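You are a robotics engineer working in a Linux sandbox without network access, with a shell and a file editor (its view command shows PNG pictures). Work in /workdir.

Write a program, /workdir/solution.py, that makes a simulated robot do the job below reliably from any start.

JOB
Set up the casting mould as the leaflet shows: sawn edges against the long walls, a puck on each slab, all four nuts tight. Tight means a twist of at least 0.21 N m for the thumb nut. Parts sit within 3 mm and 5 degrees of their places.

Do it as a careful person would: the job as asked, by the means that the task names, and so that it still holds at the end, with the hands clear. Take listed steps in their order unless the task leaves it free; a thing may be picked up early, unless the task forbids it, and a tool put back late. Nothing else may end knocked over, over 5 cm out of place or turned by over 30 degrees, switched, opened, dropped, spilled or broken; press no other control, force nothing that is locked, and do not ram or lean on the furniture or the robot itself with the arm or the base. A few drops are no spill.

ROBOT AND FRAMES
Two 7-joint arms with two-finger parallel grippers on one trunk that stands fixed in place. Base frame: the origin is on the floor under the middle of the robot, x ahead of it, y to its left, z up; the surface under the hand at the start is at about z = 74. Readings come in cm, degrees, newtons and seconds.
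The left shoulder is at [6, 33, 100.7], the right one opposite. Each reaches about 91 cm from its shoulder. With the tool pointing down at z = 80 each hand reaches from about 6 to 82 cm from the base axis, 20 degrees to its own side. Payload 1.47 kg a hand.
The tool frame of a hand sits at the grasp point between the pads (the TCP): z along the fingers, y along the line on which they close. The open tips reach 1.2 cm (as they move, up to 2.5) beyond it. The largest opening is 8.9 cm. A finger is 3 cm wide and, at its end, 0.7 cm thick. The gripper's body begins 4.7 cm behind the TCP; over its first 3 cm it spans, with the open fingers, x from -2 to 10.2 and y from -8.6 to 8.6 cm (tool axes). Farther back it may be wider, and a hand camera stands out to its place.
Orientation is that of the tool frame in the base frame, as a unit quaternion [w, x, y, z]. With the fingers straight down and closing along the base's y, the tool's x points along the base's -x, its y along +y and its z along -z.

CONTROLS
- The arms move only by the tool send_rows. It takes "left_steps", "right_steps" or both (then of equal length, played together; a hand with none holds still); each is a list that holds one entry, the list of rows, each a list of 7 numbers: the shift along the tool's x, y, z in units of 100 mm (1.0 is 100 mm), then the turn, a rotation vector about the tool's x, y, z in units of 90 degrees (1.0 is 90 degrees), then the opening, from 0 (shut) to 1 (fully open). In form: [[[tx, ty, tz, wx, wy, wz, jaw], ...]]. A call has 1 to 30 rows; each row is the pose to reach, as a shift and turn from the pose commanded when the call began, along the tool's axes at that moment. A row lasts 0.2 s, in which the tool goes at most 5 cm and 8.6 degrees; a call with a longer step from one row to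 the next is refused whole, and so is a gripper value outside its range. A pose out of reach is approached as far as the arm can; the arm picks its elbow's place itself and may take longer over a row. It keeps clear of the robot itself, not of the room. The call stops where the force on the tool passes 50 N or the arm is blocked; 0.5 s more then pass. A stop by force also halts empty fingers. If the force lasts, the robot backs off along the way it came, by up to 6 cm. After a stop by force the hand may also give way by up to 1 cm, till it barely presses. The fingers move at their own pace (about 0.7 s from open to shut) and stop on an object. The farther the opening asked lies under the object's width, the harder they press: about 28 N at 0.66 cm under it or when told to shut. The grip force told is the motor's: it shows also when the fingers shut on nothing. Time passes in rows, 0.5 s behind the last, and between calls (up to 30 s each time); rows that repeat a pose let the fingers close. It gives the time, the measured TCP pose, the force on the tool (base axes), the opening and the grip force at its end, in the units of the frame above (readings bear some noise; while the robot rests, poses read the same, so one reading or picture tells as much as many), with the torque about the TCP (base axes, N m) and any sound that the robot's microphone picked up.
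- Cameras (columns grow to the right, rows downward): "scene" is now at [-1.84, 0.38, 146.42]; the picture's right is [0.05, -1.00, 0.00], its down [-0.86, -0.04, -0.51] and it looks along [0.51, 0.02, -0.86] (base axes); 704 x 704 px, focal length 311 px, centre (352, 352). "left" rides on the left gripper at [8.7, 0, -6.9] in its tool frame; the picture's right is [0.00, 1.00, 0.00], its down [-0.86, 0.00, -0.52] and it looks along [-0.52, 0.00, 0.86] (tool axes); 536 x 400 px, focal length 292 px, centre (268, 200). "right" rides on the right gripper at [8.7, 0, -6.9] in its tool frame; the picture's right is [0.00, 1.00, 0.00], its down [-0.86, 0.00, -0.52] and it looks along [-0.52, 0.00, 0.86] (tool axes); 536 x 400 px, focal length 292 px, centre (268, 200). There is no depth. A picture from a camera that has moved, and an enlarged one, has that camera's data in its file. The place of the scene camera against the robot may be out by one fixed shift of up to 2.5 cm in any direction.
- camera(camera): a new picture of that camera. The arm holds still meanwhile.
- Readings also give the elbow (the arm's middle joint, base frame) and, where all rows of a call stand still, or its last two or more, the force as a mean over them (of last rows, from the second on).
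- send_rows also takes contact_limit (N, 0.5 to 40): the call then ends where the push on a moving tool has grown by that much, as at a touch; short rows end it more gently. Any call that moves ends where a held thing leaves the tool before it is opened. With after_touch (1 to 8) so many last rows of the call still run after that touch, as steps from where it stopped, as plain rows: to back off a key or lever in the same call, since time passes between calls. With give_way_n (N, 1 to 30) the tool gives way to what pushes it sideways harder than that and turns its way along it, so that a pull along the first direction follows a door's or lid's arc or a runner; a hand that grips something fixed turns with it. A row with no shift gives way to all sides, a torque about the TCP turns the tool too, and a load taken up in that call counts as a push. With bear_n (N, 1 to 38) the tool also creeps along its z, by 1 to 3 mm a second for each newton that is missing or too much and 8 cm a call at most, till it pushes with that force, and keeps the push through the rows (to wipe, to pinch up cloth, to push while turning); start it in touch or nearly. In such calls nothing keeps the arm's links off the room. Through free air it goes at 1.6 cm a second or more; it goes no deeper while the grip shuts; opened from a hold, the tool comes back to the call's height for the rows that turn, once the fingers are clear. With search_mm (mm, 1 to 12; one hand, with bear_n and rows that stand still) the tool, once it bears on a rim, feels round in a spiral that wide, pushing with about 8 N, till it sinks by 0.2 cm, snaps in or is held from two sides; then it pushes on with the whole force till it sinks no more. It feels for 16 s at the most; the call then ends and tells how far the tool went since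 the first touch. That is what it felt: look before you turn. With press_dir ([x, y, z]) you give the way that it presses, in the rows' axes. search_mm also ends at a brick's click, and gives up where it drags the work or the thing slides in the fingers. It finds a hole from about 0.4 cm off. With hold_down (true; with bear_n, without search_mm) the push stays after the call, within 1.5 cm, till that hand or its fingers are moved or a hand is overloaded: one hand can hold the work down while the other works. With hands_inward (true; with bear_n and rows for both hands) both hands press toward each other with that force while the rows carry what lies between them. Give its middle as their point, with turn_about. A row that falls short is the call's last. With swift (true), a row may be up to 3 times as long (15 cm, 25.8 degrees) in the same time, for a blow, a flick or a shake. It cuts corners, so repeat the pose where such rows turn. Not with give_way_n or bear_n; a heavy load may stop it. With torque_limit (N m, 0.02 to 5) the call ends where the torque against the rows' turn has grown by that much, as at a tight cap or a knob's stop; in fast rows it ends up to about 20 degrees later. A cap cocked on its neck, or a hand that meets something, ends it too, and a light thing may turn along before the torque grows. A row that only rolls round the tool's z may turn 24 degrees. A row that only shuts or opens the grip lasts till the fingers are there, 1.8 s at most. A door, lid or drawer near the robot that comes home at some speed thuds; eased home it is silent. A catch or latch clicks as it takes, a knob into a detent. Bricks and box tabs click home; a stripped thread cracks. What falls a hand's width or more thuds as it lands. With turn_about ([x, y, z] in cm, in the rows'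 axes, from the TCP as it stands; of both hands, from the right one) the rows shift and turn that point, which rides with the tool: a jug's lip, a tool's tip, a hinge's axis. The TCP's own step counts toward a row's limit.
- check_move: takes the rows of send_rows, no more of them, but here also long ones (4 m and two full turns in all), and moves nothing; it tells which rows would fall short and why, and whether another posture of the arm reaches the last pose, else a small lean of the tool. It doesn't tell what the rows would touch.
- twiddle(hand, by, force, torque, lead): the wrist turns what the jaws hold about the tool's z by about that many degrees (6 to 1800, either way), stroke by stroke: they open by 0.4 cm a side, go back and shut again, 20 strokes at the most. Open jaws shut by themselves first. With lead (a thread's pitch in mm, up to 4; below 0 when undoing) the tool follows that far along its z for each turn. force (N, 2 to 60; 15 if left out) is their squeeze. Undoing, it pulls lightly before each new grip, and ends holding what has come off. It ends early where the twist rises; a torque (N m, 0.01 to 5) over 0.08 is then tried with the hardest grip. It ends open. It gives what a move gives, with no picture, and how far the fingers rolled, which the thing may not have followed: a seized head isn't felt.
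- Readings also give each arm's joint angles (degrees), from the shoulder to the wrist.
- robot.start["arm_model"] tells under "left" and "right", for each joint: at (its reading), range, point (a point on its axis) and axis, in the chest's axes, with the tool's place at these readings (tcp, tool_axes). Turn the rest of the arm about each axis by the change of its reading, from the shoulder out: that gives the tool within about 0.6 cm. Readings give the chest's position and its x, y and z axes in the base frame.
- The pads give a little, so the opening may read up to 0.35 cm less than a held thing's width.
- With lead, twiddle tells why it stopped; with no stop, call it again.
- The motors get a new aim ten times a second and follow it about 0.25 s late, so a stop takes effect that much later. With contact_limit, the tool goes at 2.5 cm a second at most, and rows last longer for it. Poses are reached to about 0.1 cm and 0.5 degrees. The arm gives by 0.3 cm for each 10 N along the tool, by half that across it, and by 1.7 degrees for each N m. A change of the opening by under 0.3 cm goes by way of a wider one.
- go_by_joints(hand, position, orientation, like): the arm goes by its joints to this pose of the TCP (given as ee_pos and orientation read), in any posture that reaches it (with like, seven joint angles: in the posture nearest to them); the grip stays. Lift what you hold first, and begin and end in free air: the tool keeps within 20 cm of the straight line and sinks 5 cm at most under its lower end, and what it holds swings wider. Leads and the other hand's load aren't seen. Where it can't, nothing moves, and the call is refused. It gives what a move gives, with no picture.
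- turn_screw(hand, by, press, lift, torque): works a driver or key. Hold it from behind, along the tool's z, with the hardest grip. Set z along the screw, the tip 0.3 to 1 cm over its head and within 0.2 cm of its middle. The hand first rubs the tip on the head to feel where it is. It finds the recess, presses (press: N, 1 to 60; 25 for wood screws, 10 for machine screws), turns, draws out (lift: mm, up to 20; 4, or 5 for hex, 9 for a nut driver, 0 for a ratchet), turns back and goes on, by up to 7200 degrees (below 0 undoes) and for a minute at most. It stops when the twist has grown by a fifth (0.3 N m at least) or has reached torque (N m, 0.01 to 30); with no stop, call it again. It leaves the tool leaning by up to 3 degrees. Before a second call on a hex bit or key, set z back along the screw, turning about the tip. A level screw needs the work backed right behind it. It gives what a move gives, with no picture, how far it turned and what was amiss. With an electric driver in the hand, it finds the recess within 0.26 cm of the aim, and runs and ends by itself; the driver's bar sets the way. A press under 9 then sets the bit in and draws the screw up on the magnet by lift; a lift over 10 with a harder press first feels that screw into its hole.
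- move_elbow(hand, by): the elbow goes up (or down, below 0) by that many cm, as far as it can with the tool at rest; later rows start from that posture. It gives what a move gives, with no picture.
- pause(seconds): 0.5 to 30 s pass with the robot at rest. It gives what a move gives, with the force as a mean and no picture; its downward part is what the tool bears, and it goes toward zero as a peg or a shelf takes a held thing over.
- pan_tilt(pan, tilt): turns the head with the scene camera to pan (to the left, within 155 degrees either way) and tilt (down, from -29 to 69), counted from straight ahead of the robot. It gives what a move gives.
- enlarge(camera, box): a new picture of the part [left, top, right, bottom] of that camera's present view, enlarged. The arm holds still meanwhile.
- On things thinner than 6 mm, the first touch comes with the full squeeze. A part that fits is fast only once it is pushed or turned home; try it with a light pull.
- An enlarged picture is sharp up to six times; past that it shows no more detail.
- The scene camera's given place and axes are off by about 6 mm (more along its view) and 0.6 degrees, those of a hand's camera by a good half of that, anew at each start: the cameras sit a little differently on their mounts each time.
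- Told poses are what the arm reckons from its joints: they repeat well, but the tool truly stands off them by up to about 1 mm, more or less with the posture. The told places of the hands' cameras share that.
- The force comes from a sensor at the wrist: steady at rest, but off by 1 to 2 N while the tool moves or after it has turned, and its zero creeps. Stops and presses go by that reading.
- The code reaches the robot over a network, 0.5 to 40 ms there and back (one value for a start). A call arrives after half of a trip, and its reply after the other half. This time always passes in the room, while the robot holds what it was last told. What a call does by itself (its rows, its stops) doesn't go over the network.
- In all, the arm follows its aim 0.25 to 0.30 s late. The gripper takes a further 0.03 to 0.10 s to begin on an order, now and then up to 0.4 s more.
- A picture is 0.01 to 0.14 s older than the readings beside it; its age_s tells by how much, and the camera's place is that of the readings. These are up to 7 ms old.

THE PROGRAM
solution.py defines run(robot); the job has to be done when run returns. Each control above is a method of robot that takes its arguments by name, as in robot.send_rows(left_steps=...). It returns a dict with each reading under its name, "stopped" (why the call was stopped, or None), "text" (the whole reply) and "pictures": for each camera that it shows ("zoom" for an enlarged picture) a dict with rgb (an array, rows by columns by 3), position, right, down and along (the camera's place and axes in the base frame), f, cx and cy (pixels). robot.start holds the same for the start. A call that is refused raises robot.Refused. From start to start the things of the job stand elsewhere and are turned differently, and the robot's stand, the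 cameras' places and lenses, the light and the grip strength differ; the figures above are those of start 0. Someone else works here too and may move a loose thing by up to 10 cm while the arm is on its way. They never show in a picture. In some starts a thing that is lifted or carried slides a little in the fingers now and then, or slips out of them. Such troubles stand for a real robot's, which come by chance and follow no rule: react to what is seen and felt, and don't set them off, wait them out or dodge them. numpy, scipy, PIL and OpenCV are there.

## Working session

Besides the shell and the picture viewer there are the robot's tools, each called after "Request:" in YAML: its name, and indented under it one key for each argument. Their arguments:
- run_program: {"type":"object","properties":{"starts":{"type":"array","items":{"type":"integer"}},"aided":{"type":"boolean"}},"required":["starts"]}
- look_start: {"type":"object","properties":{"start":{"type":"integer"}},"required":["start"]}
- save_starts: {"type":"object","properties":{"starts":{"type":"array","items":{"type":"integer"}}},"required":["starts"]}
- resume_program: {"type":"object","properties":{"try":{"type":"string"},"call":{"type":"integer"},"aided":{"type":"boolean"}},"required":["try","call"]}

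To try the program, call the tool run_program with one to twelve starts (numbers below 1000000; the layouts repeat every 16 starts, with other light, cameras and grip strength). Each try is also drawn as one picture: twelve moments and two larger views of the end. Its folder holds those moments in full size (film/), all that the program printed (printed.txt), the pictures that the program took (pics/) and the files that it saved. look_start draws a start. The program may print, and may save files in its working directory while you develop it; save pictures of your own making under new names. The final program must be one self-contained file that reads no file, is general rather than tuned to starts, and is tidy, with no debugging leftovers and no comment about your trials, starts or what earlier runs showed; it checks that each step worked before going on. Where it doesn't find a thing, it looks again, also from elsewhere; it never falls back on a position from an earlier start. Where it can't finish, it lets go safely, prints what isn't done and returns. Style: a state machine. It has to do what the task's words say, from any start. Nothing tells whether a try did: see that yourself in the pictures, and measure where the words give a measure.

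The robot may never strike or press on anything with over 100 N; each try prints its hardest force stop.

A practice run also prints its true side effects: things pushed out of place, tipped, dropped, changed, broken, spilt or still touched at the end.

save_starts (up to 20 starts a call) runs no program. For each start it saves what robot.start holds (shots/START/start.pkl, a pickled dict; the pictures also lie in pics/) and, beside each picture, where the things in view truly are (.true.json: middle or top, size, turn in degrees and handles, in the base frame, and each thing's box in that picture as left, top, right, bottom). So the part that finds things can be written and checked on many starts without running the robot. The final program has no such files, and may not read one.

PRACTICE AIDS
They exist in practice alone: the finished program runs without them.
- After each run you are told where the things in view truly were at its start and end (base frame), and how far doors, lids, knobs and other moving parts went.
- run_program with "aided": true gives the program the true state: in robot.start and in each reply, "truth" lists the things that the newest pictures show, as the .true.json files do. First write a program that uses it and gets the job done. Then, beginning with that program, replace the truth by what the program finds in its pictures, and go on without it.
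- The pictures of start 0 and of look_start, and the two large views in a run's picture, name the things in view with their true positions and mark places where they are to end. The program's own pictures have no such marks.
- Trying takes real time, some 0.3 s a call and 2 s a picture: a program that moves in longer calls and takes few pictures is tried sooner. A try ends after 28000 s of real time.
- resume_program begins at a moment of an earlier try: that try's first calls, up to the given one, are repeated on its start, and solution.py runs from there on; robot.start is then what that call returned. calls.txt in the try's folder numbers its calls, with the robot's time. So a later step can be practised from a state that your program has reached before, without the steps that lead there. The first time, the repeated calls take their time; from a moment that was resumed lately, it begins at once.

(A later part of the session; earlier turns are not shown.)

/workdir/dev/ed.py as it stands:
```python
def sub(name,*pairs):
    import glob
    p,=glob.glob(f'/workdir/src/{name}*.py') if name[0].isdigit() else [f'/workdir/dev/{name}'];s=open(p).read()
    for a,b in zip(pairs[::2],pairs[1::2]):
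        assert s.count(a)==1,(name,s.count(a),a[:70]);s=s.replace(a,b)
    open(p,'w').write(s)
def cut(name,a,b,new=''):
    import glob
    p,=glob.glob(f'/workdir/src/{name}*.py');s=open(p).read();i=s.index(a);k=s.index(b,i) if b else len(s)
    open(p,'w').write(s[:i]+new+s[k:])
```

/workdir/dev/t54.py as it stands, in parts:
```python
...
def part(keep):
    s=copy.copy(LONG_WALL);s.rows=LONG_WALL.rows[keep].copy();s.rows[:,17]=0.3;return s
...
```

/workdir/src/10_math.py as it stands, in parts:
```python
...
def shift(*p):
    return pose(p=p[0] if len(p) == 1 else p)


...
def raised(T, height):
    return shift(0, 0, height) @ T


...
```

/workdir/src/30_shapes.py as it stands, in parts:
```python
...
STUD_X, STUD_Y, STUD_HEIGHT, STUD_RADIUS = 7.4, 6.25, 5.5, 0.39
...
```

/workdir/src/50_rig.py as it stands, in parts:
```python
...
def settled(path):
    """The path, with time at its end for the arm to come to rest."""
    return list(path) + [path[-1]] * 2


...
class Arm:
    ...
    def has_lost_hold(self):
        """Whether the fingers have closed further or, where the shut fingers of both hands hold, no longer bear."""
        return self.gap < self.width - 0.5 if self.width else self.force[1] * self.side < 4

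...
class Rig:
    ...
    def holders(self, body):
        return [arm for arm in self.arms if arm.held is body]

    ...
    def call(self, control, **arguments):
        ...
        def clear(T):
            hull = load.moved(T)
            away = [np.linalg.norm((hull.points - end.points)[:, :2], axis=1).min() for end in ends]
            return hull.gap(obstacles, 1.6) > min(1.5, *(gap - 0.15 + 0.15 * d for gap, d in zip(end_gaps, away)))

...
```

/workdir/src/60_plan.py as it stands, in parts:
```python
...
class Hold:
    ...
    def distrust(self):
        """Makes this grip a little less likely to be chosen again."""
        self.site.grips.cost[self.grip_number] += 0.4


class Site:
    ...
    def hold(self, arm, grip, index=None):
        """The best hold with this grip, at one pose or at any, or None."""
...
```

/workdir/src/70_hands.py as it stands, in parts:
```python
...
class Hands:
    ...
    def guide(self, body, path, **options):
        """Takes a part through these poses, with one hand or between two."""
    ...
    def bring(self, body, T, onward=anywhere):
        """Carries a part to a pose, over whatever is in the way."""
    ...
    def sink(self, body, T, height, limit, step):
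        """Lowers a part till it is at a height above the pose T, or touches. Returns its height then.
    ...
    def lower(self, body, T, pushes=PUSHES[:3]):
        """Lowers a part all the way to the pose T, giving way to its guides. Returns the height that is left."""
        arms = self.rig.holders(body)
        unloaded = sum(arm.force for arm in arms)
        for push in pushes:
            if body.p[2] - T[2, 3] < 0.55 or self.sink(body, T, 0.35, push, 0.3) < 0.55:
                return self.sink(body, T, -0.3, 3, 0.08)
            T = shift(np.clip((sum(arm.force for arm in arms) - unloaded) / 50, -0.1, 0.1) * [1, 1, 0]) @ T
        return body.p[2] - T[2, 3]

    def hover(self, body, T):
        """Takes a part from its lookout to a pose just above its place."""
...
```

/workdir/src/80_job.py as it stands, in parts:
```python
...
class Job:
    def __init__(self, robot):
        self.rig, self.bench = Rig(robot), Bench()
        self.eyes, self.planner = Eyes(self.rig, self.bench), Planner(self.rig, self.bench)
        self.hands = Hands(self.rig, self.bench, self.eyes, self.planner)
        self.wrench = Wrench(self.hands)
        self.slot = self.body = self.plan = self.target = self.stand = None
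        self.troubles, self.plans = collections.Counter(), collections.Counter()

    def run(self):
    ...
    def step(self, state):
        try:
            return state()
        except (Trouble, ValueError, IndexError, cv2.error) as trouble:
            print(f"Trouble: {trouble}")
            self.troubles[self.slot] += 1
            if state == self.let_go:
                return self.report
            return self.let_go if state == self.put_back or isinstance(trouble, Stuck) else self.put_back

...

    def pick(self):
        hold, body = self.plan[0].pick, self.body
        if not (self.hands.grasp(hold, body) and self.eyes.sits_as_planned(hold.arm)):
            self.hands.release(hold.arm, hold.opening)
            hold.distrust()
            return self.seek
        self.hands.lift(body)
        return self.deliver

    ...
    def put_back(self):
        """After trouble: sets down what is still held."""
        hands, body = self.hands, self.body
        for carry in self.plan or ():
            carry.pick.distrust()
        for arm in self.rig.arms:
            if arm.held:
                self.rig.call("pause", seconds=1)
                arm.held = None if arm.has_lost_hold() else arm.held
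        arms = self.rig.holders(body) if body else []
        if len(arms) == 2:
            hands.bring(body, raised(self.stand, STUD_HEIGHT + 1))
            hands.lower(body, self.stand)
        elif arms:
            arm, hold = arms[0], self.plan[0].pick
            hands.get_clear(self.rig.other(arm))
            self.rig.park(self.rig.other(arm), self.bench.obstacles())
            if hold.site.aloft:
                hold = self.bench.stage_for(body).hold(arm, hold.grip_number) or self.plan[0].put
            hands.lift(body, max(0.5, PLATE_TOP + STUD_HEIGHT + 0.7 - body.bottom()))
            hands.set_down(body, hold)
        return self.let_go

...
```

```bash
cd /workdir && cat src/55_bench.py && cat src/50_rig.py
```

```text
# ---------------------------------------------------------------------------
# What is known of the bench
# ---------------------------------------------------------------------------

WALL_HEIGHT = 2 * LONG_WALL.half[2]
BAR_TOP = WALL_HEIGHT + 2 * BAR.half[2]


@dataclasses.dataclass(eq=False)
class Slot:
    """A part's place on the plate; `entry` is how far it slides down between guides to get there."""
    name: str
    shape: Shape
    T: np.ndarray
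    entry: float
    body: Body = None
    done: bool = False


def leaflet_slots():
    """The places of the parts, in the order of the leaflet's steps."""
    rows, sides = {"far": 1, "near": -1}, {"left": 1, "right": -1}
    quarters = [(f"{row} {side}", rows[row], sides[side]) for row in rows for side in sides]
    slab_x, slab_top = STUD_X - LONG_WALL.half[1] - RED_SLAB.half[1], 2 * RED_SLAB.half[2]
    slots = []

    def add(where, shape, x, y, bottom, yaw, entry):
        slots.append(Slot(f"{where} {shape.name}", shape, shift(x, y, bottom + shape.half[2]) @ turn(Z, yaw), entry))

    for row, a in rows.items():
        add(row, LONG_WALL, a * STUD_X, 0, 0, a * 90, STUD_HEIGHT)
    for side, b in (("left", 1), ("middle", 0), ("right", -1)):
        add(side, SHORT_WALL, 0, b * GROOVE_STEP, 0, 0, WALL_HEIGHT)
    for where, a, b in quarters:
        add(where, YELLOW_SLAB if a == b else RED_SLAB, a * slab_x, b * STUD_Y, 0, a * 90, WALL_HEIGHT)
    for where, a, b in quarters:
        add(where, PUCK, a * (slab_x + 0.1), b * STUD_Y, slab_top, 0, 0)
    for side in ("right", "left"):
        add(side, BAR, 0, sides[side] * STUD_Y, WALL_HEIGHT, 0, STUD_HEIGHT - WALL_HEIGHT)
    for where, a, b in quarters:
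        add(where, NUT, a * STUD_X, b * STUD_Y, BAR_TOP, 0, STUD_HEIGHT - BAR_TOP)
    return slots


def levelled(T):
    """The pose turned so that its most nearly vertical axis is vertical."""
    axis = T[:3, np.abs(T[2, :3]).argmax()]
    axis = axis * np.sign(axis[2])
    return turned_about(T, T[:3, 3], unit(np.cross(axis, Z)), angle(axis, Z))


def on_its_side(body):
    """Whether a part has to be turned over before it can go into the mould."""
    return min(angle((body.T @ flip)[:3, 2], Z) for flip in body.shape.flips) > 50


class Bench:
    def __init__(self):
        self.slots, self.parts = leaflet_slots(), []
        self.table = Body(TABLE, shift(0, 0, TABLE_TOP))
        self.plate = self.board = self.leaflet = None

    def assembly(self):
        return [self.plate] + [slot.body for slot in self.slots if slot.body]

    def loose_parts(self, shape=None):
        return [b for b in self.parts if b not in self.assembly() and shape in (None, b.shape)]

    def missing(self, shape):
        return KIT[shape] - sum(b.shape is shape for b in self.parts)

    def scenery(self, *without):
        return [b for b in (self.table, self.board, self.leaflet, self.plate, *self.parts) if b and b not in without]

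    def obstacles(self, *without):
        return Hull.joined([b.hull() for b in self.scenery(*without)])

    def is_over_plate(self, point):
        return np.all(np.abs(apply(inv(self.plate.T), point)[:2]) < np.array(PLATE[:2]) / 2)

    def straying(self, point):
        """How far a point is outside the strip round the board in which there is surely some table under it."""
        at = apply(inv(self.board.T), point)[:2]
        return np.linalg.norm(at - np.clip(at, np.add(BOARD[::2], (-2, -4.7)), np.add(BOARD[1::2], 4.7)))

    def settle(self, body):
        """Lays a part that was seen nearly flat on the table, the board or the plate exactly so, if nothing props it."""
        corners, T = body.shape.corners, levelled(body.T)
        around = self.obstacles(body).near(body.p, body.shape.half[0] + 4)
        if body.shape.round and abs(T[2, 2]) < 0.5:
            T = body.T
        for level in (TABLE_TOP, BOARD_TOP, BOARD_TOP + RAIL_HEIGHT, PLATE_TOP):
            flat = body.shape.resting(T, level)
            change = np.abs(apply(flat, corners) - apply(body.T, corners))[:, 2].max()
            borne = around.solids.distance(np.r_[body.p[:2], level - 0.3][None])[0] < 0
            if change < 0.25 or (change < 0.8 and borne and body.shape.hull.moved(flat).gap(around) > -0.1):
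                body.T = flat
                return
        body.T = raised(body.T, -np.clip(body.hull().gap(around), -0.2, 0.3))

    def pose_of(self, slot):
        return self.plate.T @ slot.T

    def aim_for(self, slot):
        """The slot's pose, going by the walls that guide the part, since these have some play."""
        T = self.pose_of(slot)
        if slot.shape is SHORT_WALL:
            far, near = (apply(s.body.T @ inv(s.T), (s.T[0, 3], *slot.T[1:3, 3])) for s in self.slots[:2])
            return shift((far + near) / 2) @ turn(Z, heading(far - near))
        if slot.shape in SLABS:
            walls = [s for s in self.slots if s.shape is SHORT_WALL and abs(s.T[1, 3] - slot.T[1, 3]) < GROOVE_STEP]
            middle = np.mean([apply(s.body.T, (slot.T[0, 3], 0, 0)) for s in walls], 0)
            return T @ shift(apply(inv(T), middle)[0], 0, 0)
        return T

    def misplacement(self, slot, body):
        """The shift (in the slot's axes) and the turn by which a part is off a slot."""
        poses = [inv(self.pose_of(slot)) @ body.T @ flip for flip in body.shape.flips]
        return poses[0][:3, 3], min(angle(T[:3, 2], Z) if body.shape.round else apart(T, np.eye(4))[1] for T in poses)

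    def is_home(self, slot, body):
        offset, degrees = self.misplacement(slot, body)
        return np.hypot(*offset[:2]) < 0.3 and abs(offset[2]) < 0.3 and degrees < (10 if body.shape.round else 4)

    def has_entered(self, slot, body):
        """Whether a part is in its slot, or needs only to be pushed or screwed home."""
        (x, y, z), degrees = self.misplacement(slot, body)
        if slot.shape in SLABS:
            return abs(x) < 0.6 and -0.4 < y < 5 and abs(z) < 0.35 and degrees < 8
        if slot.shape is NUT:
            return np.hypot(x, y) < 0.3 and -0.4 < z < slot.entry and degrees < 12
        return self.is_home(slot, body)

    def enter(self, slot, body):
        """Notes that a part is in a slot."""
        body.T = min((body.T @ flip for flip in body.shape.flips), key=lambda T: apart(T, self.pose_of(slot))[1])
        slot.body, slot.done = body, slot.shape is not NUT and self.is_home(slot, body)
        height = body.p[2] if slot.shape is NUT else self.pose_of(slot)[2, 3]
        body.T = levelled(raised(body.T, height - body.p[2]))

    def adopt(self):
        """Enters the loose parts that lie in empty slots."""
        for slot in self.slots:
            for body in self.loose_parts(slot.shape):
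                if not slot.body and self.has_entered(slot, body):
                    self.enter(slot, body)

    def site_of(self, body, rolls=(0,)):
        """Where a part lies; for a rough grip it may be taken as if it were rolled a little."""
        if body.shape.round and abs(body.T[2, 2]) < 0.9999:
            body.T = body.T @ turn(Z, heading(body.T[2, :2]))
        poses = [body.shape.resting(body.T @ turn(X, roll), body.bottom()) for roll in rolls]
        site = Site(body.shape, poses, self.obstacles(body), 4.0, (np.array(rolls) / 16) ** 2)
        site.origin, site.ceiling = body.T, body.top()[2] - 0.4 if len(rolls) > 1 else np.inf
        return site

    def site_in(self, slot, body=None):
        """Where the part is let go: a slab short of its wall, to leave room for a finger, and a nut on its stud."""
        T, poses, costs = self.pose_of(slot), [], []
        if slot.shape in SLABS:
            for short, tilt in itertools.product((1.6, 1.9, 2.2, 2.6, 3.2, 4.0), (0, 5, 10, 15)):
                U = T @ shift(0, short, 0)
                U = turned_about(U, U[:3, 3], self.plate.T[:3, 1], -tilt)
                poses.append(slot.shape.resting(U, PLATE_TOP))
                costs.append(0.3 * short + (tilt / 12) ** 2)
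        site = Site(slot.shape, poses or [T], self.obstacles(body), slot.entry, costs or 0.0, (0.5, 0.25))
        site.origin, site.spins = T, 5 if slot.shape is NUT else 1
        return site

    def site_before(self, slot):
        """Where a long wall can stand on the plate for both hands to take it by its ends."""
        shorts = np.arange(4.0, 2 * STUD_X - 2.2, 1.4)
        poses = [self.plate.T @ slot.T @ shift(0, short, 0) for short in shorts]
        return Site(slot.shape, poses, self.obstacles(), STUD_HEIGHT, 0.05 * shorts)

    def stage_for(self, body, ways=(np.eye(4),)):
        """The free spots on the board and the plate."""
        shape, obstacles, poses, costs = body.shape, self.obstacles(body), [], []
        yaws = range(0, 180 if len(shape.flips) == 4 else 360, 20)
        if shape.round:
            yaws = [0] if ways[0][2, 2] == 1 else range(0, 360, 45)
        spots = [(apply(self.board.T, (x, y, 0)), self.board) for x in np.arange(-19, 9, 2.5) for y in range(-39, 40, 3)]
        if not shape.round:
            spots += [(apply(self.plate.T, (x, y, 0)), self.plate) for x in (-3, -1.5, 0) for y in np.arange(-2, 3) * 3.125]
        for spot, support in spots:
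            crowded = obstacles.solids.distance((spot + 3.5 * Z)[None])[0] < 3.45
            if shape.round and (crowded or spot[0] > self.board.p[0] - 13):
                continue
            around, floor = obstacles.near(spot, shape.half[0] + 5), support.solids().subset([0])
            for yaw, way in itertools.product(yaws, ways):
                T = shape.resting(shift(spot) @ turn(Z, yaw) @ way, spot[2])
                feet = np.c_[apply(T, shape.corners)[:, :2], np.full(len(shape.corners), spot[2] - 0.7)]
                if floor.distance(feet).max() < -0.6 and shape.hull.moved(raised(T, 0.6)).gap(around, 0.6) > 0.55:
                    poses.append(T)
                    costs.append(0.01 * np.linalg.norm(spot - body.p))
        return Site(shape, poses, obstacles, costs=costs)

    def air_for(self, body):
        """Poses above the board at which the hands can meet."""
        spots = itertools.product((-17, -8), (-12, 0, 12), (13, 19))
        poses = [shift(self.board.p[0] + x, y, TABLE_TOP + z) @ turn(Z, side * yaw) @ turn(X, roll) for x, y, z in spots
                 for side in (1, -1) for yaw in (65, 90, 115) for roll in range(0, 360, 30)]
        costs = [0.1 * (T[2, 3] - TABLE_TOP - 13) for T in poses]
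        return Site(body.shape, poses, self.obstacles(body), 0, costs, margins=(1.0,), aloft=True)

# ---------------------------------------------------------------------------
# The robot: arms, moves and pictures
# ---------------------------------------------------------------------------

ROWS_PER_CALL = 30
CRUISE_LEVELS = TABLE_TOP + np.array([0, 5.8, 8, 10.3, 12, 16, 22])
SWING_LEVEL = TABLE_TOP + 16


class Trouble(Exception):
    """A step did not go as planned."""


class Stuck(Trouble):
    """A held part can't be moved."""


class NoWay(Trouble):
    """A hand has no free way to where it should go."""


def anywhere(_joints):
    return True


def line(A, B, step=4.0, spin=8.0):
    """Poses from A (left out) to B, at most `step` cm and `spin` degrees apart."""
    distance, degrees = apart(A, B)
    n = int(max(1, np.ceil(distance / step), np.ceil(degrees / spin)))
    return [between(A, B, k / n) for k in range(1, n + 1)]


def sweep(A, B, long_way=False, bow=np.zeros(3)):
    """Poses from A (left out) to B that begin and end gently and bow out by the vector `bow`."""
    _, _, z, w = Rotation.from_matrix((B @ inv(A))[:3, :3]).as_quat(canonical=True)
    twist = np.degrees(2 * np.arctan2(z, w))
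    twist -= long_way * np.copysign(360, twist)
    tilt, way = rotvec(turn(Z, -twist) @ B @ inv(A)), B[:3, 3] - A[:3, 3]
    rows = max((np.linalg.norm(way) + np.pi * np.linalg.norm(bow)) / 4.6, (abs(twist) + np.linalg.norm(tilt)) / 8.2)
    if rows < 0.01:
        return []
    speeds = np.r_[0.25, 0.6, np.ones(max(0, int(np.ceil(rows - 1.7)))), 0.6, 0.25]
    return [pose((turn(Z, s * twist) @ turn(tilt, s) @ A)[:3, :3], A[:3, 3] + s * way + np.sin(np.pi * s) * bow)
            for s in np.cumsum(speeds) / speeds.sum()]


def arc(T, point, degrees, step, rise=0.0):
    """Poses from T (left out) round the vertical through a point, which begin and end gently."""
    speeds = np.r_[0.4, np.ones(max(0, int(np.ceil(abs(degrees) / step - 0.8)))), 0.4]
    return [turned_about(raised(T, s * rise), point, Z, s * degrees) for s in np.cumsum(speeds) / speeds.sum()]


def settled(path):
    """The path, with time at its end for the arm to come to rest."""
    return list(path) + [path[-1]] * 2


def backed(T, distance):
    return T @ shift(0, 0, -distance)


class Arm:
    def __init__(self, name, start):
        self.name, self.camera = name, Camera(name)
        self.kinematics = Kinematics(start["arm_model"][name], start["chest position"])
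        self.side = self.kinematics.side
        self.rest = tool_pose(self.kinematics.shoulder + [29, 23 * self.side, 1], -20 * self.side, 10)
        self.rest_joints = self.kinematics.joints(self.rest)
        self.held = self.grip = self.width = None
        self.dead_ends = []
        self.read(start)
        self.jaw = self.gap

    def read(self, reply):
        w, *xyz = reply[f"{self.name}_orientation"]
        self.T = pose(Rotation.from_quat([*xyz, w]).as_matrix(), reply[f"{self.name}_ee_pos"])
        self.gap = reply[f"{self.name}_finger_gap"]
        self.force, self.torque, self.joints = (np.array(reply[f"{self.name}_{key}"], float)
                                                for key in ("wrist_force", "torque", "joint angles"))
        if self.held:
            self.held.T = self.T @ self.grip

    def take(self, body):
        self.held, self.grip = body, inv(self.T) @ body.T

    def has_lost_hold(self):
        """Whether the fingers have closed further or, where the shut fingers of both hands hold, no longer bear."""
        return self.gap < self.width - 0.5 if self.width else self.force[1] * self.side < 4

    def load(self):
        """The gripper with what it holds, in the tool's frame."""
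        return Hull.joined([gripper(self.gap)] + ([self.held.shape.hull.moved(self.grip)] if self.held else []))

    def links(self):
        return Solids([rod(a - 0.6 * r * unit(b - a), b + 0.6 * r * unit(b - a), r)
                       for a, b, r in self.kinematics.links(self.joints)])

    def after(self, joints, path):
        """The joint angles at the end of a path, or None if the arm can't follow it."""
        passed = self.kinematics.follow(joints, path)
        return np.vstack([joints, passed])[-1] if len(passed) == len(path) else None

    def failures_near(self, tools, distance, degrees):
        """How often the arm has failed to get to a pose like each of these."""
        return sum((np.linalg.norm(tools[..., :3, 3] - T[:3, 3], axis=-1) < distance)
                   & (np.sum(tools[..., :3, :3] * T[:3, :3], (-2, -1)) > 1 + 2 * np.cos(np.radians(degrees)))
                   for T in self.dead_ends)

    def inward(self, point):
        return unit((self.kinematics.shoulder - point) * [1, 1, 0])

    def above(self, T):
        """A pose near T that is high enough for a swing."""
        rise = max(0, SWING_LEVEL - self.load().moved(T).points[:, 2].min())
        options = [shift(rise * (Z + share * self.inward(T[:3, 3]))) @ T for share in (0, 0.5, 1)]
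        return options[np.argmin(np.minimum(self.kinematics.strain(options), 50) + [0, 0.2, 0.5])]


class Rig:
    def __init__(self, robot):
        self.robot = robot
        self.arms = self.left, self.right = Arm("left", robot.start), Arm("right", robot.start)
        self.head = Camera("scene")
        self.overview = None

    def other(self, arm):
        return self.right if arm is self.left else self.left

    def holders(self, body):
        return [arm for arm in self.arms if arm.held is body]

    def frame_between_hands(self):
        across = unit(self.left.T[:3, 3] - self.right.T[:3, 3])
        _, _, down, middle = (self.left.T + self.right.T)[:3].T / 2
        ahead = unit(np.cross(down, across))
        return pose(np.column_stack([ahead, across, np.cross(ahead, across)]), middle)

    def call(self, control, **arguments):
        try:
            reply = getattr(self.robot, control)(**arguments)
        except self.robot.Refused as refusal:
            raise Trouble(f"{control} was refused: {refusal}") from None
        for arm in self.arms:
            if f"{arm.name}_ee_pos" in reply:
                arm.read(reply)
        return reply

    def play(self, paths, **options):
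        """Takes each arm through its list of poses. Returns why that ended early, or None."""
        count, starts = max(len(path) for path in paths.values()), {arm: arm.T for arm in paths}
        for first in range(0, count, ROWS_PER_CALL):
            steps = {}
            for arm, path in paths.items():
                poses = (list(path) + [path[-1]] * (count - len(path)))[first:first + ROWS_PER_CALL]
                jaw = float(np.clip(arm.jaw / FULL_GAP, 0, 1))
                rows = [to_vector(inv(starts[arm]) @ T) / [10, 10, 10, 90, 90, 90] for T in poses]
                steps[f"{arm.name}_steps"], starts[arm] = [[row.tolist() + [jaw] for row in rows]], poses[-1]
            stopped = self.call("send_rows", **steps, **options)["stopped"]
            if stopped:
                return stopped
        return None

    def move(self, arm, goal, step=4.0, **options):
        return self.play({arm: settled(line(arm.T, goal, step))}, **options)

    def set_jaw(self, arm, gap):
        arm.jaw = gap
        self.play({arm: [arm.T] * 2})

    def drive(self, paths, **options):
        """Like play, but the arms have to get through."""
        stopped = self.play({arm: settled(path or [arm.T]) for arm, path in paths.items()}, **options)
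        if stopped:
            raise Trouble(stopped)
        for arm, path in paths.items():
            if path and apart(arm.T, path[-1])[0] > 1.0:
                arm.dead_ends.append(path[-1])
                raise Trouble(f"a move of the {arm.name} hand fell short")

    def route(self, arm, joints, start, goal, load, obstacles, onward, other_joints):
        """A way for the load that is free, as low and as straight as can be, or None.

        `onward` tells whether the arm can go on from the joint angles that it ends with.
        """
        other_links = self.other(arm).kinematics.balls(other_joints)
        ends = [load.moved(T) for T in (start, goal)]
        end_gaps = [hull.gap(obstacles) for hull in ends]
        inward, tried = arm.inward((start[:3, 3] + goal[:3, 3]) / 2), set()

        def clear(T):
            hull = load.moved(T)
            away = [np.linalg.norm((hull.points - end.points)[:, :2], axis=1).min() for end in ends]
            return hull.gap(obstacles, 1.6) > min(1.5, *(gap - 0.15 + 0.15 * d for gap, d in zip(end_gaps, away)))

        for bow, long_way in itertools.product((0, 5, 12, -8, 22), (False, True)):
            failures = 0
            for level in CRUISE_LEVELS[int(apart(start, goal)[0] > 8):]:
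                rises = [max(0, level - hull.points[:, 2].min()) for hull in ends]
                if (bow, long_way, *rises) in tried or failures > 1:
                    continue
                tried.add((bow, long_way, *rises))
                A, B = (shift(rise * Z + max(0, rise - 4) * 0.06 * max(bow, 0) * inward) @ T
                        for rise, T in zip(rises, (start, goal)))
                path = sweep(start, A) + sweep(A, B, long_way, bow * inward) + sweep(B, goal)
                if not all(map(clear, path)):
                    continue
                passed = np.vstack([joints, arm.kinematics.follow(joints, path)])
                if (len(passed) > len(path) and onward(passed[-1])
                        and all(gap_between_balls(arm.kinematics.balls(q), other_links) > 0 for q in passed[1::2])):
                    return path
                failures += 1
        return None

    def glide(self, arm, goal, obstacles, onward=anywhere):
        """Goes to the goal round the obstacles, out of the present posture. Tells whether there was a way."""
        other = self.other(arm)
        obstacles = Hull.joined([obstacles, gripper(other.gap).moved(other.T)])
        path = self.route(arm, arm.joints, arm.T, goal, arm.load(), obstacles, onward, other.joints)
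        if path:
            self.drive({arm: path})
        return path is not None

    def posture_for(self, arm, goal, onward=anywhere):
        """Joint angles above the goal from which the arm can come down to it and go on, or None."""
        if goal is not arm.rest and arm.failures_near(goal, 4, 20) > 1:
            return None
        high, other = arm.above(goal), self.other(arm)
        postures, strains = arm.kinematics.postures(high)
        other_links = other.kinematics.balls(other.rest_joints)
        for k in np.argsort(strains[0])[[0, 2, 3, 5]]:
            if np.isfinite(strains[0, k]) and gap_between_balls(arm.kinematics.balls(postures[0, k]), other_links) > 0:
                joints = arm.after(postures[0, k], sweep(high, goal))
                if joints is not None and onward(joints):
                    return postures[0, k]
        return None

    def travel(self, arm, goal, obstacles, onward=anywhere):
        """Goes up, swings over into a fresh posture, and comes down to the goal."""
        distance, degrees = apart(arm.T, goal)
        if distance < 0.2 and degrees < 1:
            return
        if (arm.held or (distance < 12 and degrees < 45)) and self.glide(arm, goal, obstacles, onward):
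            return
        posture = self.posture_for(arm, goal, onward)
        if posture is not None:
            rise = sweep(arm.T, arm.above(arm.T))
            if rise:
                self.play({arm: rise})
            if not self.swing(arm, posture, obstacles):
                if self.swing(arm, arm.rest_joints, obstacles) or self.glide(arm, arm.rest, obstacles):
                    self.swing(arm, posture, obstacles)
        if not self.glide(arm, goal, obstacles):
            arm.dead_ends.append(goal)
            raise NoWay(f"no free way for the {arm.name} hand")

    def park(self, arm, obstacles):
        if apart(arm.T, arm.rest)[0] > 1:
            self.travel(arm, arm.rest, obstacles)

    def swing(self, arm, joints, obstacles):
        """Goes by the joints into a posture, if that way is free. Tells whether it did."""
        poses = [arm.kinematics.forward(q)[2] for q in np.linspace(arm.joints, joints, 12)]
        if any(arm.load().moved(T).gap(obstacles) < 2 for T in poses[1:]):
            return False
        *xyz, w = Rotation.from_matrix(poses[-1][:3, :3]).as_quat().tolist()
        try:
            self.call("go_by_joints", hand=arm.name, position=poses[-1][:3, 3].tolist(), orientation=[w, *xyz],
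                      like=joints.tolist())
        except Trouble:
            return False
        return apart(arm.T, poses[-1])[0] < 1.5

    def view_of(self, picture, camera):
        parts = [solids for arm in self.arms
                 for solids in (gripper(arm.gap).solids.moved(arm.T).grown(0.25), arm.links())]
        view = View(picture, camera, Solids.joined(parts))
        for arm in self.arms:
            if camera is arm.camera:
                view.told = arm.T @ HAND_CAMERA
        return view

    def snap(self, camera):
        view = self.view_of(self.call("camera", camera=camera.name)["pictures"][camera.name], camera)
        if camera is self.head:
            self.overview = view
        return view

    def zoom(self, points):
        """An enlarged picture from the head that takes in these points."""
        size = self.overview.size
        pixels = self.overview.project(points)
        side = int(np.clip(np.ptp(pixels, axis=0).max() + 8, size.min() / 6, size.min()))
        left, top = np.clip((pixels.min(0) + pixels.max(0) - side) / 2, 0, size - side).astype(int).tolist()
        reply = self.call("enlarge", camera="scene", box=[left, top, left + side, top + side])
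        return self.view_of(reply["pictures"]["zoom"], self.head)
```

```bash
cd /workdir && ls -d runs/* 2>/dev/null | tail -5; ls; cat dev/tr; cat dev/sm
```

```text
runs/026_start110
runs/026_start111
runs/026_start112
runs/026_start113
runs/026_start114
all.png
bak
dev
m.png
m2.png
pics
runs
shots
solution.py
src
start0
#!/bin/bash
# tr RUN from to
awk -v a=$2 -v b=$3 '{n=substr($1,2)+0; if(n>=a&&n<=b)print}' /workdir/runs/$1/trace.txt | sed -E "s/ z \[[^]]*\]//; s/\{'contact_limit': ([0-9.]*)\}/L\1/; s/ +/ /g; s/\[ /[/g; s/-0\. /0 /g; s/ 0\. / 0 /g" | { if [ -z "$4" ]; then sed -E 's/ q \[[^]]*\]//'; else cat; fi; } | cut -c1-${W:-170}
#!/usr/bin/env python3
# sm RUN [from_call [to_call]] : one line per plan
import sys,re,glob
a=sys.argv[1:];lo=int(a[1]) if len(a)>1 else 0;hi=int(a[2]) if len(a)>2 else 1e9
ab=lambda s:''.join(w[0] for w in s.split()[:-1])+s.split()[-1][:4] if s.strip() else ''
for f in sorted(glob.glob(f'/workdir/runs/{a[0]}/trace.txt')):
  out='== '+f.split('/')[-2]
  for l in open(f):
    m=re.match(r'#(\d+) (\d+)s (.*)',l)
    if not m: continue
    n,t,r=m.groups()
    if not lo<=int(n)<=hi: continue
    if r.startswith('STATE'):
        st,slot,plan=re.match(r'STATE (\w+) (.*?) ?wall \d+ cpu \d+ ?(.*)',r).groups()
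        if st=='approach': out+=f'\n#{n} {t}s {ab(slot)} {plan}'
        elif st in('push_home','tighten','survey','seek','drag_free','review','put_back'): out+=f' [{st[:4]}#{n}]'
        elif st in('hand_over','set_down','fit_in_with_both_hands'): out+=f' [{st[-4:]}]'
    elif r.startswith('  track'):
        nm,v,s,d=re.match(r'  track (.*?) \d+ v \[(.*?)\] (\S+) d \[(.*)\]',r).groups();d=[float(x) for x in d.split()];mv=sum(x*x for x in d[:3])**.5
        out+=' '+('m' if nm.startswith('base') else '')+s[2:]+('w' if ',' in v else '')+(f'({mv:.1f})' if mv>.25 else '')+(f'v{v.split(",")[0]}' if float(s)<.7 else '')
    elif r.startswith('PRINT'): out+=f'\n  !!#{n} '+r[15:80]
  print(out)
```

```bash
cd /workdir && cat src/62_choose.py; W=200 dev/tr 026_start108 100 130
```

```text
HOVER = 0.7


def hover_over(hold):
    return hold.tool if hold.site.aloft else raised(hold.tool, hold.site.entry + HOVER)


class Planner:
    def __init__(self, rig, bench):
        self.rig, self.bench = rig, bench

    def can_reach(self, arm, *poses):
        """A test of whether the arm, at the first of the poses, can go through the others and draw back."""
        path = [T for A, B in zip(poses, poses[1:] + (backed(poses[-1], STANDOFF),)) for T in line(A, B)]
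        return lambda joints: arm.after(joints, path) is not None

    def can_put(self, hold):
        return self.can_reach(hold.arm, hover_over(hold), hold.tool)

    def can_carry(self, carry):
        """A test of whether the arm, standing off from the part, can get through the whole carry."""
        arm, pick, put = carry.arm, carry.pick, carry.put
        lifted = pick.tool if pick.site.aloft else raised(pick.tool, 1.5)
        load = Hull.joined([gripper(pick.width), pick.site.shape.hull.moved(inv(pick.grip))])

        def test(joints):
            joints = arm.after(joints, line(backed(pick.tool, STANDOFF), pick.tool) + [lifted])
            return joints is not None and self.rig.route(arm, joints, lifted, hover_over(put), load, pick.site.obstacles,
                                                         self.can_put(put), self.rig.other(arm).rest_joints) is not None
        return test

    def first_workable(self, options):
        for body, plan in sorted(options, key=lambda option: total_cost(option[1])):
            if all(self.rig.posture_for(c.arm, backed(c.pick.tool, STANDOFF), self.can_carry(c)) is not None for c in plan):
                return body, plan
        return None

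    def plan(self, slot):
        """A loose part for the slot, the carries that bring it there or nearer (or None), and the site that is aimed at."""
        arms, bench = self.rig.arms, self.bench
        parts = bench.loose_parts(slot.shape)
        sources = {body: bench.site_of(body) for body in [b for b in parts if bench.is_over_plate(b.p)] or parts}
        if not sources:
            raise Trouble(f"no {slot.shape.name} is to be seen")
        targets = [bench.site_in(slot)] + ([bench.site_before(slot)] if slot is bench.slots[0] else [])
        for target in targets:
            options = [(body, [carry]) for body, source in sources.items() for carry in carries(arms, source, target)]
            choice = self.first_workable([option for option in options if total_cost(option[1]) < EASY])
            if choice:
                return *choice, target
        for body, source in sources.items():
            if on_its_side(body) and not slot.shape.round:
                options += [(body, plan) for plan in hand_to_hand(arms, source, bench.air_for(body), target)]
            else:
                options += [(body, plan) for plan in by_way_of(arms, source, bench.stage_for(body), target)]
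        choice = self.first_workable([option for option in options if total_cost(option[1]) < AWKWARD])
        for body, source in sources.items():
            for plans in () if choice else self.first_steps(body, source):
                choice = self.first_workable([(body, plan) for plan in plans])
                if choice:
                    break
        return *(choice or self.first_workable(options) or (next(iter(sources)), None)), target

    def first_steps(self, body, source):
        """Lists of plans that only bring a part to lie better than it does."""
        arms, bench = self.rig.arms, self.bench
        if body.shape.round:
            for tilt in (15, 30, 90) if body.shape is PUCK else (0, 12, 65):
                yield [[carry] for carry in carries(arms, source, bench.stage_for(body, [turn(Y, tilt)]))]
            return
        if on_its_side(body):
            yield hand_to_hand(arms, source, bench.air_for(body), bench.stage_for(body))
        flat = pose(levelled(body.T)[:3, :3])
        stage = bench.stage_for(body, [turn(Z, -heading(flat[:3, 0])) @ flat])
        yield [[carry] for carry in carries(arms, bench.site_of(body, range(-24, 25, 8)), stage)]

    def press(self, body, way, along=0.0):
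        """An arm and a path of its shut fingers that slides a part that way by pressing on its top, or None."""
        arms, obstacles, hand = self.rig.arms, self.bench.obstacles(body), gripper(0)
        around, top = obstacles.near(body.p, 30), body.top() + along * body.T[:3, 0]
        tips, poses, costs = list(itertools.product((1.3, -1.3), (0.6, -0.6), [tip_reach(0)])), [], []
        for facing, lean, tilt in itertools.product(range(0, 360, 30), (0, 15, 30, 45), range(-30, 31, 10)):
            T = tool_pose((0, 0, 0), facing, lean) @ turn(X, tilt)
            corners = apply(T, tips)
            poses.append(shift(top - 0.4 * unit(way) - corners[corners[:, 2] < corners[:, 2].min() + 0.05].mean(0)) @ T)
            costs.append((lean / 30) ** 2 + (tilt / 20) ** 2)
        poses = np.array(poses)
        strains = [np.maximum(arm.kinematics.strain(poses), arm.kinematics.strain(shift(way) @ poses))
                   + [apart(arm.T, T)[0] / 40 + apart(arm.T, T)[1] / 180 for T in poses] for arm in arms]
        for k, index in ranked(np.array(strains) + costs):
            path = raised(poses[index], 2.5), poses[index], shift(way) @ poses[index], shift(way + Z) @ poses[index]
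            passed = *path, between(*path[1:3], 0.5), backed(path[3], 2), backed(path[3], 4.5)
            if (all(hand.moved(T).gap(around, 0.4) > 0.3 for T in passed)
                    and self.rig.posture_for(arms[k], path[0], self.can_reach(arms[k], *path)) is not None):
                return arms[k], path
        return None

    def drag_free(self, body):
        """An arm and the way of its fingers that slides a part to where it can be gripped."""
        around, ways = self.bench.obstacles(body).near(body.p, body.shape.half[0] + 30), []
        for direction, distance in itertools.product(range(0, 360, 30), (2.5, 4.5, 7)):
            way = apply(turn(Z, direction), distance * X)
            if (self.bench.straying(body.p + way) < self.bench.straying(body.p) + 0.1
                    and all(body.hull().moved(shift(s * way + 0.3 * Z)).gap(around) > 0.1 for s in (0.25, 0.5, 0.75, 1))):
                site = Site(body.shape, shift(0.8 * way) @ body.T, around)
                ways.append((min(site.hold_costs(arm).min() for arm in self.rig.arms) + 0.1 * distance, way))
        for cost, way in sorted(ways, key=lambda pair: pair[0]):
            press = np.isfinite(cost) and self.press(body, way)
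            if press:
                return press
        raise Trouble(f"there is no way to take hold of the {body.shape.name}")

    def drag_home(self, slot):
        """An arm and the way of its fingers that slides a slab against its wall, if need be from beside puck and bar."""
        home = self.bench.aim_for(slot) @ shift(0, -0.22, 0)
        for along in (0, -3.8, 3.8):
            press = self.press(slot.body, (home[:3, 3] - slot.body.p) * [1, 1, 0], along)
            if press:
                return press
        raise Trouble(f"no hand can push the {slot.name} home")

    def end_holds(self):
        """For each arm, the pose (from the plate's axes at a long wall's middle) at which its shut fingers meet an end."""
        holds = {}
        for arm in self.rig.arms:
            T = tool_pose((0, 0, 0), 0, 33) @ turn(X, -33 * arm.side)
            tip = apply(T, (0, arm.side * PAD_THICKNESS, tip_reach(0)))
            holds[arm] = shift((0, arm.side * LONG_WALL.half[0], 0.3) - tip) @ T
        return holds

    def strokes(self, slot):
        """A hold on the nut of a slot from which a hand can turn it clockwise, by how much, and a test for a posture."""
        obstacles, options = self.bench.obstacles(slot.body), []
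        site = Site(NUT, self.bench.pose_of(slot), obstacles, slot.entry, margins=(0.6,))
        reach = {arm: site.strains(arm)[0] + site.grips.cost for arm in self.rig.arms}
        for arm, steps in itertools.product(self.rig.arms, (12, 9, 7, 5, 4, 3)):
            costs = np.max([np.roll(reach[arm], k, 0) for k in range(steps + 1)], 0)
            free = ((flip, grip) for flip, grip in ranked(costs)
                    if all(site.opening(0, (flip - k) % len(costs), grip) for k in range(steps + 1)))
            options += [(costs[flip, grip] + 8 / steps, site.make_hold(arm, 0, flip, grip), steps * SPIN_STEP)
                        for flip, grip in itertools.islice(free, 3)]
        for _, hold, degrees in sorted(options, key=lambda option: option[0]):
            start = backed(hold.tool, STANDOFF)
            path = line(start, hold.tool) + arc(hold.tool, hold.part[:3, 3], -degrees - 5, 8)

            def onward(joints):
                return hold.arm.after(joints, path) is not None
            if self.rig.posture_for(hold.arm, start, onward) is not None:
                return hold, degrees, onward
        raise Trouble(f"no hand can turn the {slot.name}")
#100 179s > l 1r {'hands_inward': True, 'bear_n': 12} p [72.48 8.46 85.59] f [0.2 13.5 -0.5] t [0.09 0 0.06] gap 0.0 22.0
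#100 179s > r 1r {'hands_inward': True, 'bear_n': 12} p [72.38 -24.57 85.46] f [0.2 -10.8 -0.8] t [-0.1 0.04 -0.05] gap 0.0 22.1
#101 180s > l 1r {'hands_inward': True, 'bear_n': 12} p [72.46 8.45 85.55] f [0.1 14.2 -0.3] t [0.08 -0.03 0.06] gap 0.0 22.7
#101 180s > r 1r {'hands_inward': True, 'bear_n': 12} p [72.39 -24.59 85.38] f [0.2 -10. -1.1] t [-0.1 0.04 -0.04] gap 0.0 22.7
#102 181s > l 1r {'hands_inward': True, 'bear_n': 12} p [72.45 8.43 85.46] f [0.3 14.3 -0.2] t [0.07 0 0.05] gap 0.0 23.0
#102 181s > r 1r {'hands_inward': True, 'bear_n': 12} p [72.4 -24.58 85.38] f [0.1 -9.8 -0.8] t [-0.13 0.02 -0.07] gap 0.0 22.3
#103 182s > l 1r {'hands_inward': True, 'bear_n': 12} p [72.54 8.44 85.45] f [-0.3 14.2 -0.3] t [0.08 -0.02 0.07] gap 0.0 22.6
#103 182s > r 1r {'hands_inward': True, 'bear_n': 12} p [72.34 -24.57 85.3 ] f [0.3 -9.7 -0.8] t [-0.09 0 -0.06] gap 0.0 22.9
#104 182s > l 1r {'hands_inward': True, 'bear_n': 12} p [72.47 8.45 85.34] f [0.6 14.9 0.1] t [0.09 -0.04 0.08] gap 0.0 22.5
#104 182s > r 1r {'hands_inward': True, 'bear_n': 12} p [72.35 -24.58 85.23] f [0.4 -8.7 -0.8] t [-0.1 -0.01 -0.08] gap 0.0 22.6
#105 183s > l 1r {'hands_inward': True, 'bear_n': 12} p [72.46 8.39 85. ] f [0.1 15. 0.1] t [0.08 -0.01 0.07] gap 0.0 22.5
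#105 183s > r 1r {'hands_inward': True, 'bear_n': 12} p [72.37 -24.64 84.87] f [0.1 -9. -1. ] t [-0.11 0.02 -0.05] gap 0.0 22.4
#106 184s > l 1r {'hands_inward': True, 'bear_n': 12} p [72.47 8.41 84.73] f [0.8 14.3 -0.2] t [0.07 0.01 0.04] gap 0.0 22.4
#106 184s > r 1r {'hands_inward': True, 'bear_n': 12} p [72.39 -24.63 84.66] f [0.2 -9.5 -0.9] t [-0.11 0.02 -0.06] gap 0.0 22.6
#107 184s > l 1r {'hands_inward': True, 'bear_n': 12} p [72.48 8.38 84.49] f [0.8 14.1 -0.4] t [0.08 -0.02 0.08] gap 0.0 23.3
#107 184s > r 1r {'hands_inward': True, 'bear_n': 12} p [72.32 -24.62 84.34] f [0.5 -10.2 -0.9] t [-0.11 0 -0.06] gap 0.0 22.0
#108 185s > l 1r {'hands_inward': True, 'bear_n': 12} p [72.45 8.4 84.1 ] f [1.1 13.1 -0.3] t [0.09 -0.02 0.08] gap 0.0 23.4
#108 185s > r 1r {'hands_inward': True, 'bear_n': 12} p [72.34 -24.64 83.99] f [0.4 -10.3 -1. ] t [-0.09 0 -0.05] gap 0.0 22.7
#109 186s > l 1r {'hands_inward': True, 'bear_n': 12} p [72.42 8.38 83.94] f [0.7 13.3 -0.5] t [0.07 -0.04 0.07] gap 0.0 22.7
#109 186s > r 1r {'hands_inward': True, 'bear_n': 12} p [72.39 -24.64 83.8 ] f [0. -11.1 -0.6] t [-0.1 -0.01 -0.06] gap 0.0 22.7
#110 187s > l 1r {'hands_inward': True, 'bear_n': 12} p [72.53 8.38 83.88] f [-1.4 14. 3.3] t [0.02 -0.03 0.05] gap 0.0 22.1
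#110 187s > r 1r {'hands_inward': True, 'bear_n': 12} p [72.39 -24.63 83.82] f [-0.8 -11.4 3.7] t [0.02 0.03 -0.01] gap 0.0 22.5
#111 188s > l 1r {'hands_inward': True, 'bear_n': 12} p [72.55 8.39 83.86] f [-2.1 13.7 6.4] t [-0.07 -0.02 0.01] gap 0.0 22.8
#111 188s > r 1r {'hands_inward': True, 'bear_n': 12} p [72.4 -24.62 83.73] f [-2. -11.3 6.3] t [0.05 -0.01 -0.03] gap 0.0 22.6
#112 188s > l 1r {'hands_inward': True, 'bear_n': 12} p [72.55 8.4 83.5 ] f [-1.1 13.4 7.9] t [-0.09 -0.03 0.05] gap 0.0 22.6
#112 188s > r 1r {'hands_inward': True, 'bear_n': 12} p [72.47 -24.65 83.14] f [-1.1 -10.7 6.3] t [0.03 0.02 -0.02] gap 0.0 22.2
#113 189s > l 1r {'hands_inward': True, 'bear_n': 12} p [72.56 8.4 83.15] f [-0.7 13.3 7.7] t [-0.08 -0.04 0.05] gap 0.0 22.9
#113 189s > r 1r {'hands_inward': True, 'bear_n': 12} p [72.46 -24.65 82.97] f [-0.4 -10.8 6.3] t [0.06 -0.02 -0.03] gap 0.0 22.5
#114 190s > l 1r {'hands_inward': True, 'bear_n': 12} p [72.53 8.4 82.91] f [0.3 13.9 8.1] t [-0.07 -0.04 0.04] gap 0.0 22.7
#114 190s > r 1r {'hands_inward': True, 'bear_n': 12} p [72.42 -24.64 82.64] f [1.2 -10.6 5.8] t [0.05 -0.04 -0.06] gap 0.0 22.9
#115 190s > l 1r {'hands_inward': True, 'bear_n': 12} p [72.49 8.38 82.64] f [0.1 13.9 8.1] t [-0.07 -0.03 0.05] gap 0.0 22.7
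#115 190s > r 1r {'hands_inward': True, 'bear_n': 12} p [72.42 -24.68 82.32] f [-0.1 -9.8 5.7] t [0.03 0.01 -0.02] gap 0.0 22.7
#116 191s > l 1r {'hands_inward': True, 'bear_n': 12} p [72.46 8.4 82.36] f [0. 14. 8.1] t [-0.08 -0.04 0.05] gap 0.0 22.5
#116 191s > r 1r {'hands_inward': True, 'bear_n': 12} p [72.39 -24.65 82.16] f [0.1 -9.8 6.4] t [-0.01 0.03 -0.05] gap 0.0 22.5
#117 192s > l 1r {'hands_inward': True, 'bear_n': 12} p [72.48 8.38 82.13] f [-0.2 14.7 8.3] t [-0.1 -0.07 0.08] gap 0.0 22.5
#117 192s > r 1r {'hands_inward': True, 'bear_n': 12} p [72.31 -24.66 81.8 ] f [0.3 -8.9 5.5] t [0.01 -0.03 -0.08] gap 0.0 22.8
#118 193s > l 1r {'hands_inward': True, 'bear_n': 12} p [72.44 8.39 81.87] f [0.5 15.1 8.8] t [-0.08 -0.06 0.09] gap 0.0 23.1
#118 193s > r 1r {'hands_inward': True, 'bear_n': 12} p [72.29 -24.65 81.5 ] f [0.1 -9.2 5.3] t [0.05 -0.01 -0.06] gap 0.0 22.8
#119 194s > l 1r {'hands_inward': True, 'bear_n': 12} p [72.42 8.38 81.48] f [0.1 16.1 9.1] t [-0.07 -0.03 0.07] gap 0.0 22.0
#119 194s > r 1r {'hands_inward': True, 'bear_n': 12} p [72.26 -24.67 81.27] f [-0.4 -8.8 5.2] t [0.06 0.01 -0.01] gap 0.0 22.3
#120 194s > l 1r {'hands_inward': True, 'bear_n': 12} p [72.39 8.36 81.25] f [1.2 16.8 9.4] t [-0.12 -0.07 0.1 ] gap 0.0 22.8
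#120 194s > r 1r {'hands_inward': True, 'bear_n': 12} p [72.25 -24.64 80.98] f [0.2 -7.1 3.2] t [0. 0.01 -0.06] gap 0.0 22.9
#121 195s > l 1r {'hands_inward': True, 'bear_n': 12} p [71.73 6.84 80.05] f [-0.1 5.1 0.4] t [0.08 -0.01 0.1 ] gap 0.0 22.7
#121 195s > r 1r {'hands_inward': True, 'bear_n': 12} p [72.01 -24.01 80.43] f [-2.5 -1.4 0.1] t [0.06 -0.05 -0.01] gap 0.0 23.1
#121 195s PRINT Trouble: the long wall slipped out of the fingers
#121 195s STATE put_back far long wall wall 277 cpu 23
#124 199s > r 2r p [72.09 -24.34 80.42] f [-1.7 -3.5 -0.3] t [0.05 -0.02 -0.04] gap 0.72 0.0
#125 202s > r 10r p [69.03 -27.83 85.5 ] f [0. 0.2 0.2] t [-0.05 0.02 -0.04] gap 0.79 0.1
#126 203s > r 2r p [69.05 -27.78 85.49] f [0.2 0.1 -0.1] t [0. 0.01 -0.01] gap 8.86 0.1
#127 205s > r 5r p [68.94 -27.73 94.07] f [0.5 0.1 0.1] t [-0.01 0.06 0.02] gap 8.86 0.1
#128 208s > r go_by_joints {'hand': 'right'} p [35.06 -55.97 101.74] f [-0.1 -0.1 0 ] t [0. -0.01 -0.01] gap 8.86 0.1
#129 210s > r 6r p [34.96 -55.96 101.63] f [0.1 0.2 -0.1] t [-0.03 0.01 -0.01] gap 8.86 0.1
#130 214s > l 18r L7 p [71.59 6.35 86.91] f [0. -0.1 0.1] t [0.02 0.01 0 ] gap 0.0 22.7
#130 214s PRINT Trouble: the long wall slipped out of the fingers
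#130 214s STATE let_go far long wall wall 307 cpu 23
```

```bash
cd /workdir && cp -r src bak/10 && cd dev && cat > e1.py <<'EOF'
from ed import *
sub('70','''        unloaded = sum(arm.force for arm in arms)
        for push in pushes:
            if body.p[2] - T[2, 3] < 0.55 or self.sink(body, T, 0.35, push, 0.3) < 0.55:
                return self.sink(body, T, -0.3, 3, 0.08)
            T = shift(np.clip((sum(arm.force for arm in arms) - unloaded) / 50, -0.1, 0.1) * [1, 1, 0]) @ T
''','''        unloaded = sum(arm.force for arm in arms)
        for push in pushes if len(arms) == 1 else pushes[:3]:
            if body.p[2] - T[2, 3] < 0.55 or self.sink(body, T, 0.35, push, 0.3) < 0.55:
                return self.sink(body, T, -0.3, 3, 0.08)
            T = shift(np.clip((sum(arm.force for arm in arms) - unloaded) / 50, -0.1, 0.1) * [1, 1, 0]) @ T
            if len(arms) == 2:
                self.guide(body, settled([raised(body.T, 0.4)]))
''','''giving way to its guides. Returns the height that is left."""''','''giving way to its guides. Returns the height that is left.

        Two hands hold only by friction, so they ease off after each push and never push hard.
        """''')
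sub('80','''        self.troubles, self.plans = collections.Counter(), collections.Counter()
''','''        self.troubles, self.plans, self.misses = (collections.Counter() for _ in range(3))
''','''            self.troubles[self.slot] += 1
''','''            self.troubles[self.slot] += 1
            self.plans.clear()
''','''    def pick(self):
        hold''','''    def pick(self):
        """Grips and lifts the part. After a miss it is looked for again, after another its neighbours too."""
        hold''','''            hold.distrust()
            return self.seek
''','''            hold.distrust()
            self.misses[self.slot] += 1
            return self.seek if self.misses[self.slot] % 2 else self.begin
''','''        for arm in self.rig.arms:
            if arm.held:
                self.rig.call("pause", seconds=1)
                arm.held = None if arm.has_lost_hold() else arm.held
        arms = self.rig.holders(body) if body else []
        if len(arms) == 2:
            hands.bring(body, raised(self.stand, STUD_HEIGHT + 1))
            hands.lower(body, self.stand)
        elif arms:
''','''        self.rig.call("pause", seconds=1)
        arms = self.rig.holders(body) if body else []
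        lost = any(arm.has_lost_hold() for arm in arms)
        if len(arms) == 2:
            if not lost:
                hands.bring(body, raised(self.stand, STUD_HEIGHT + 1))
                hands.lower(body, self.stand)
        elif lost:
            arms[0].held = None
        elif arms:
''')
EOF
python3 e1.py; cd ..; dev/sm 026_start113 | grep -n -B3 -A6 "not seen" | cut -c1-260; cat runs/026_start113/printed.txt | head
```

```text
10-#312 551s nlrslab l:-0/28>-90/28 s-0 $1.7 91 93 m79 95 m80 87 [push#334] m80 92
11-#343 611s nryslab r:0/15>-80/15 s0 $0.8 r:100/28>93/28 s1 $2.2 80 92 [down] 85 88
12-#363 648s nryslab r:100/28>93/28 s1 $2.1 72 81 m68v70 67v70 74w m71 68w(0.4)v72 m73 54v74
13:  !!#395 the near right yellow slab is not seen in its place [put_#395] [surv#401] m79w 87w 93w 94w 93w 89w 70w 69wv75 81w
14-#469 851s nryslab r:89/40>80/40 s2 $2.7 63v96 64v97 [down] 74
15-  !!#483 the yellow slab slipped out of the fingers [put_#483] [surv#490] m78w 88w 92w 94w 95w 93w 73w 71w 81w
16-#536 965s nryslab r:80/40>94/40 s2 $2.2 70 77 m72 77 m78 66v117 [push#555] m76 60v118
17-#564 1030s flpuck l:-150/30>0/30 s-1 $1.4 93 m87 70 m75 94
18-#583 1067s frpuck l:60/38>0/38 s-1 $1.8 92 m84 73 m78 92
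19-#600 1099s nlpuck l:-120/15>-0/15 s-0 $0.6 94 m85 91 m82 96
Trouble: the near right yellow slab is not seen in its place
Trouble: the yellow slab slipped out of the fingers
The mould is set up and all four nuts are tight.
```

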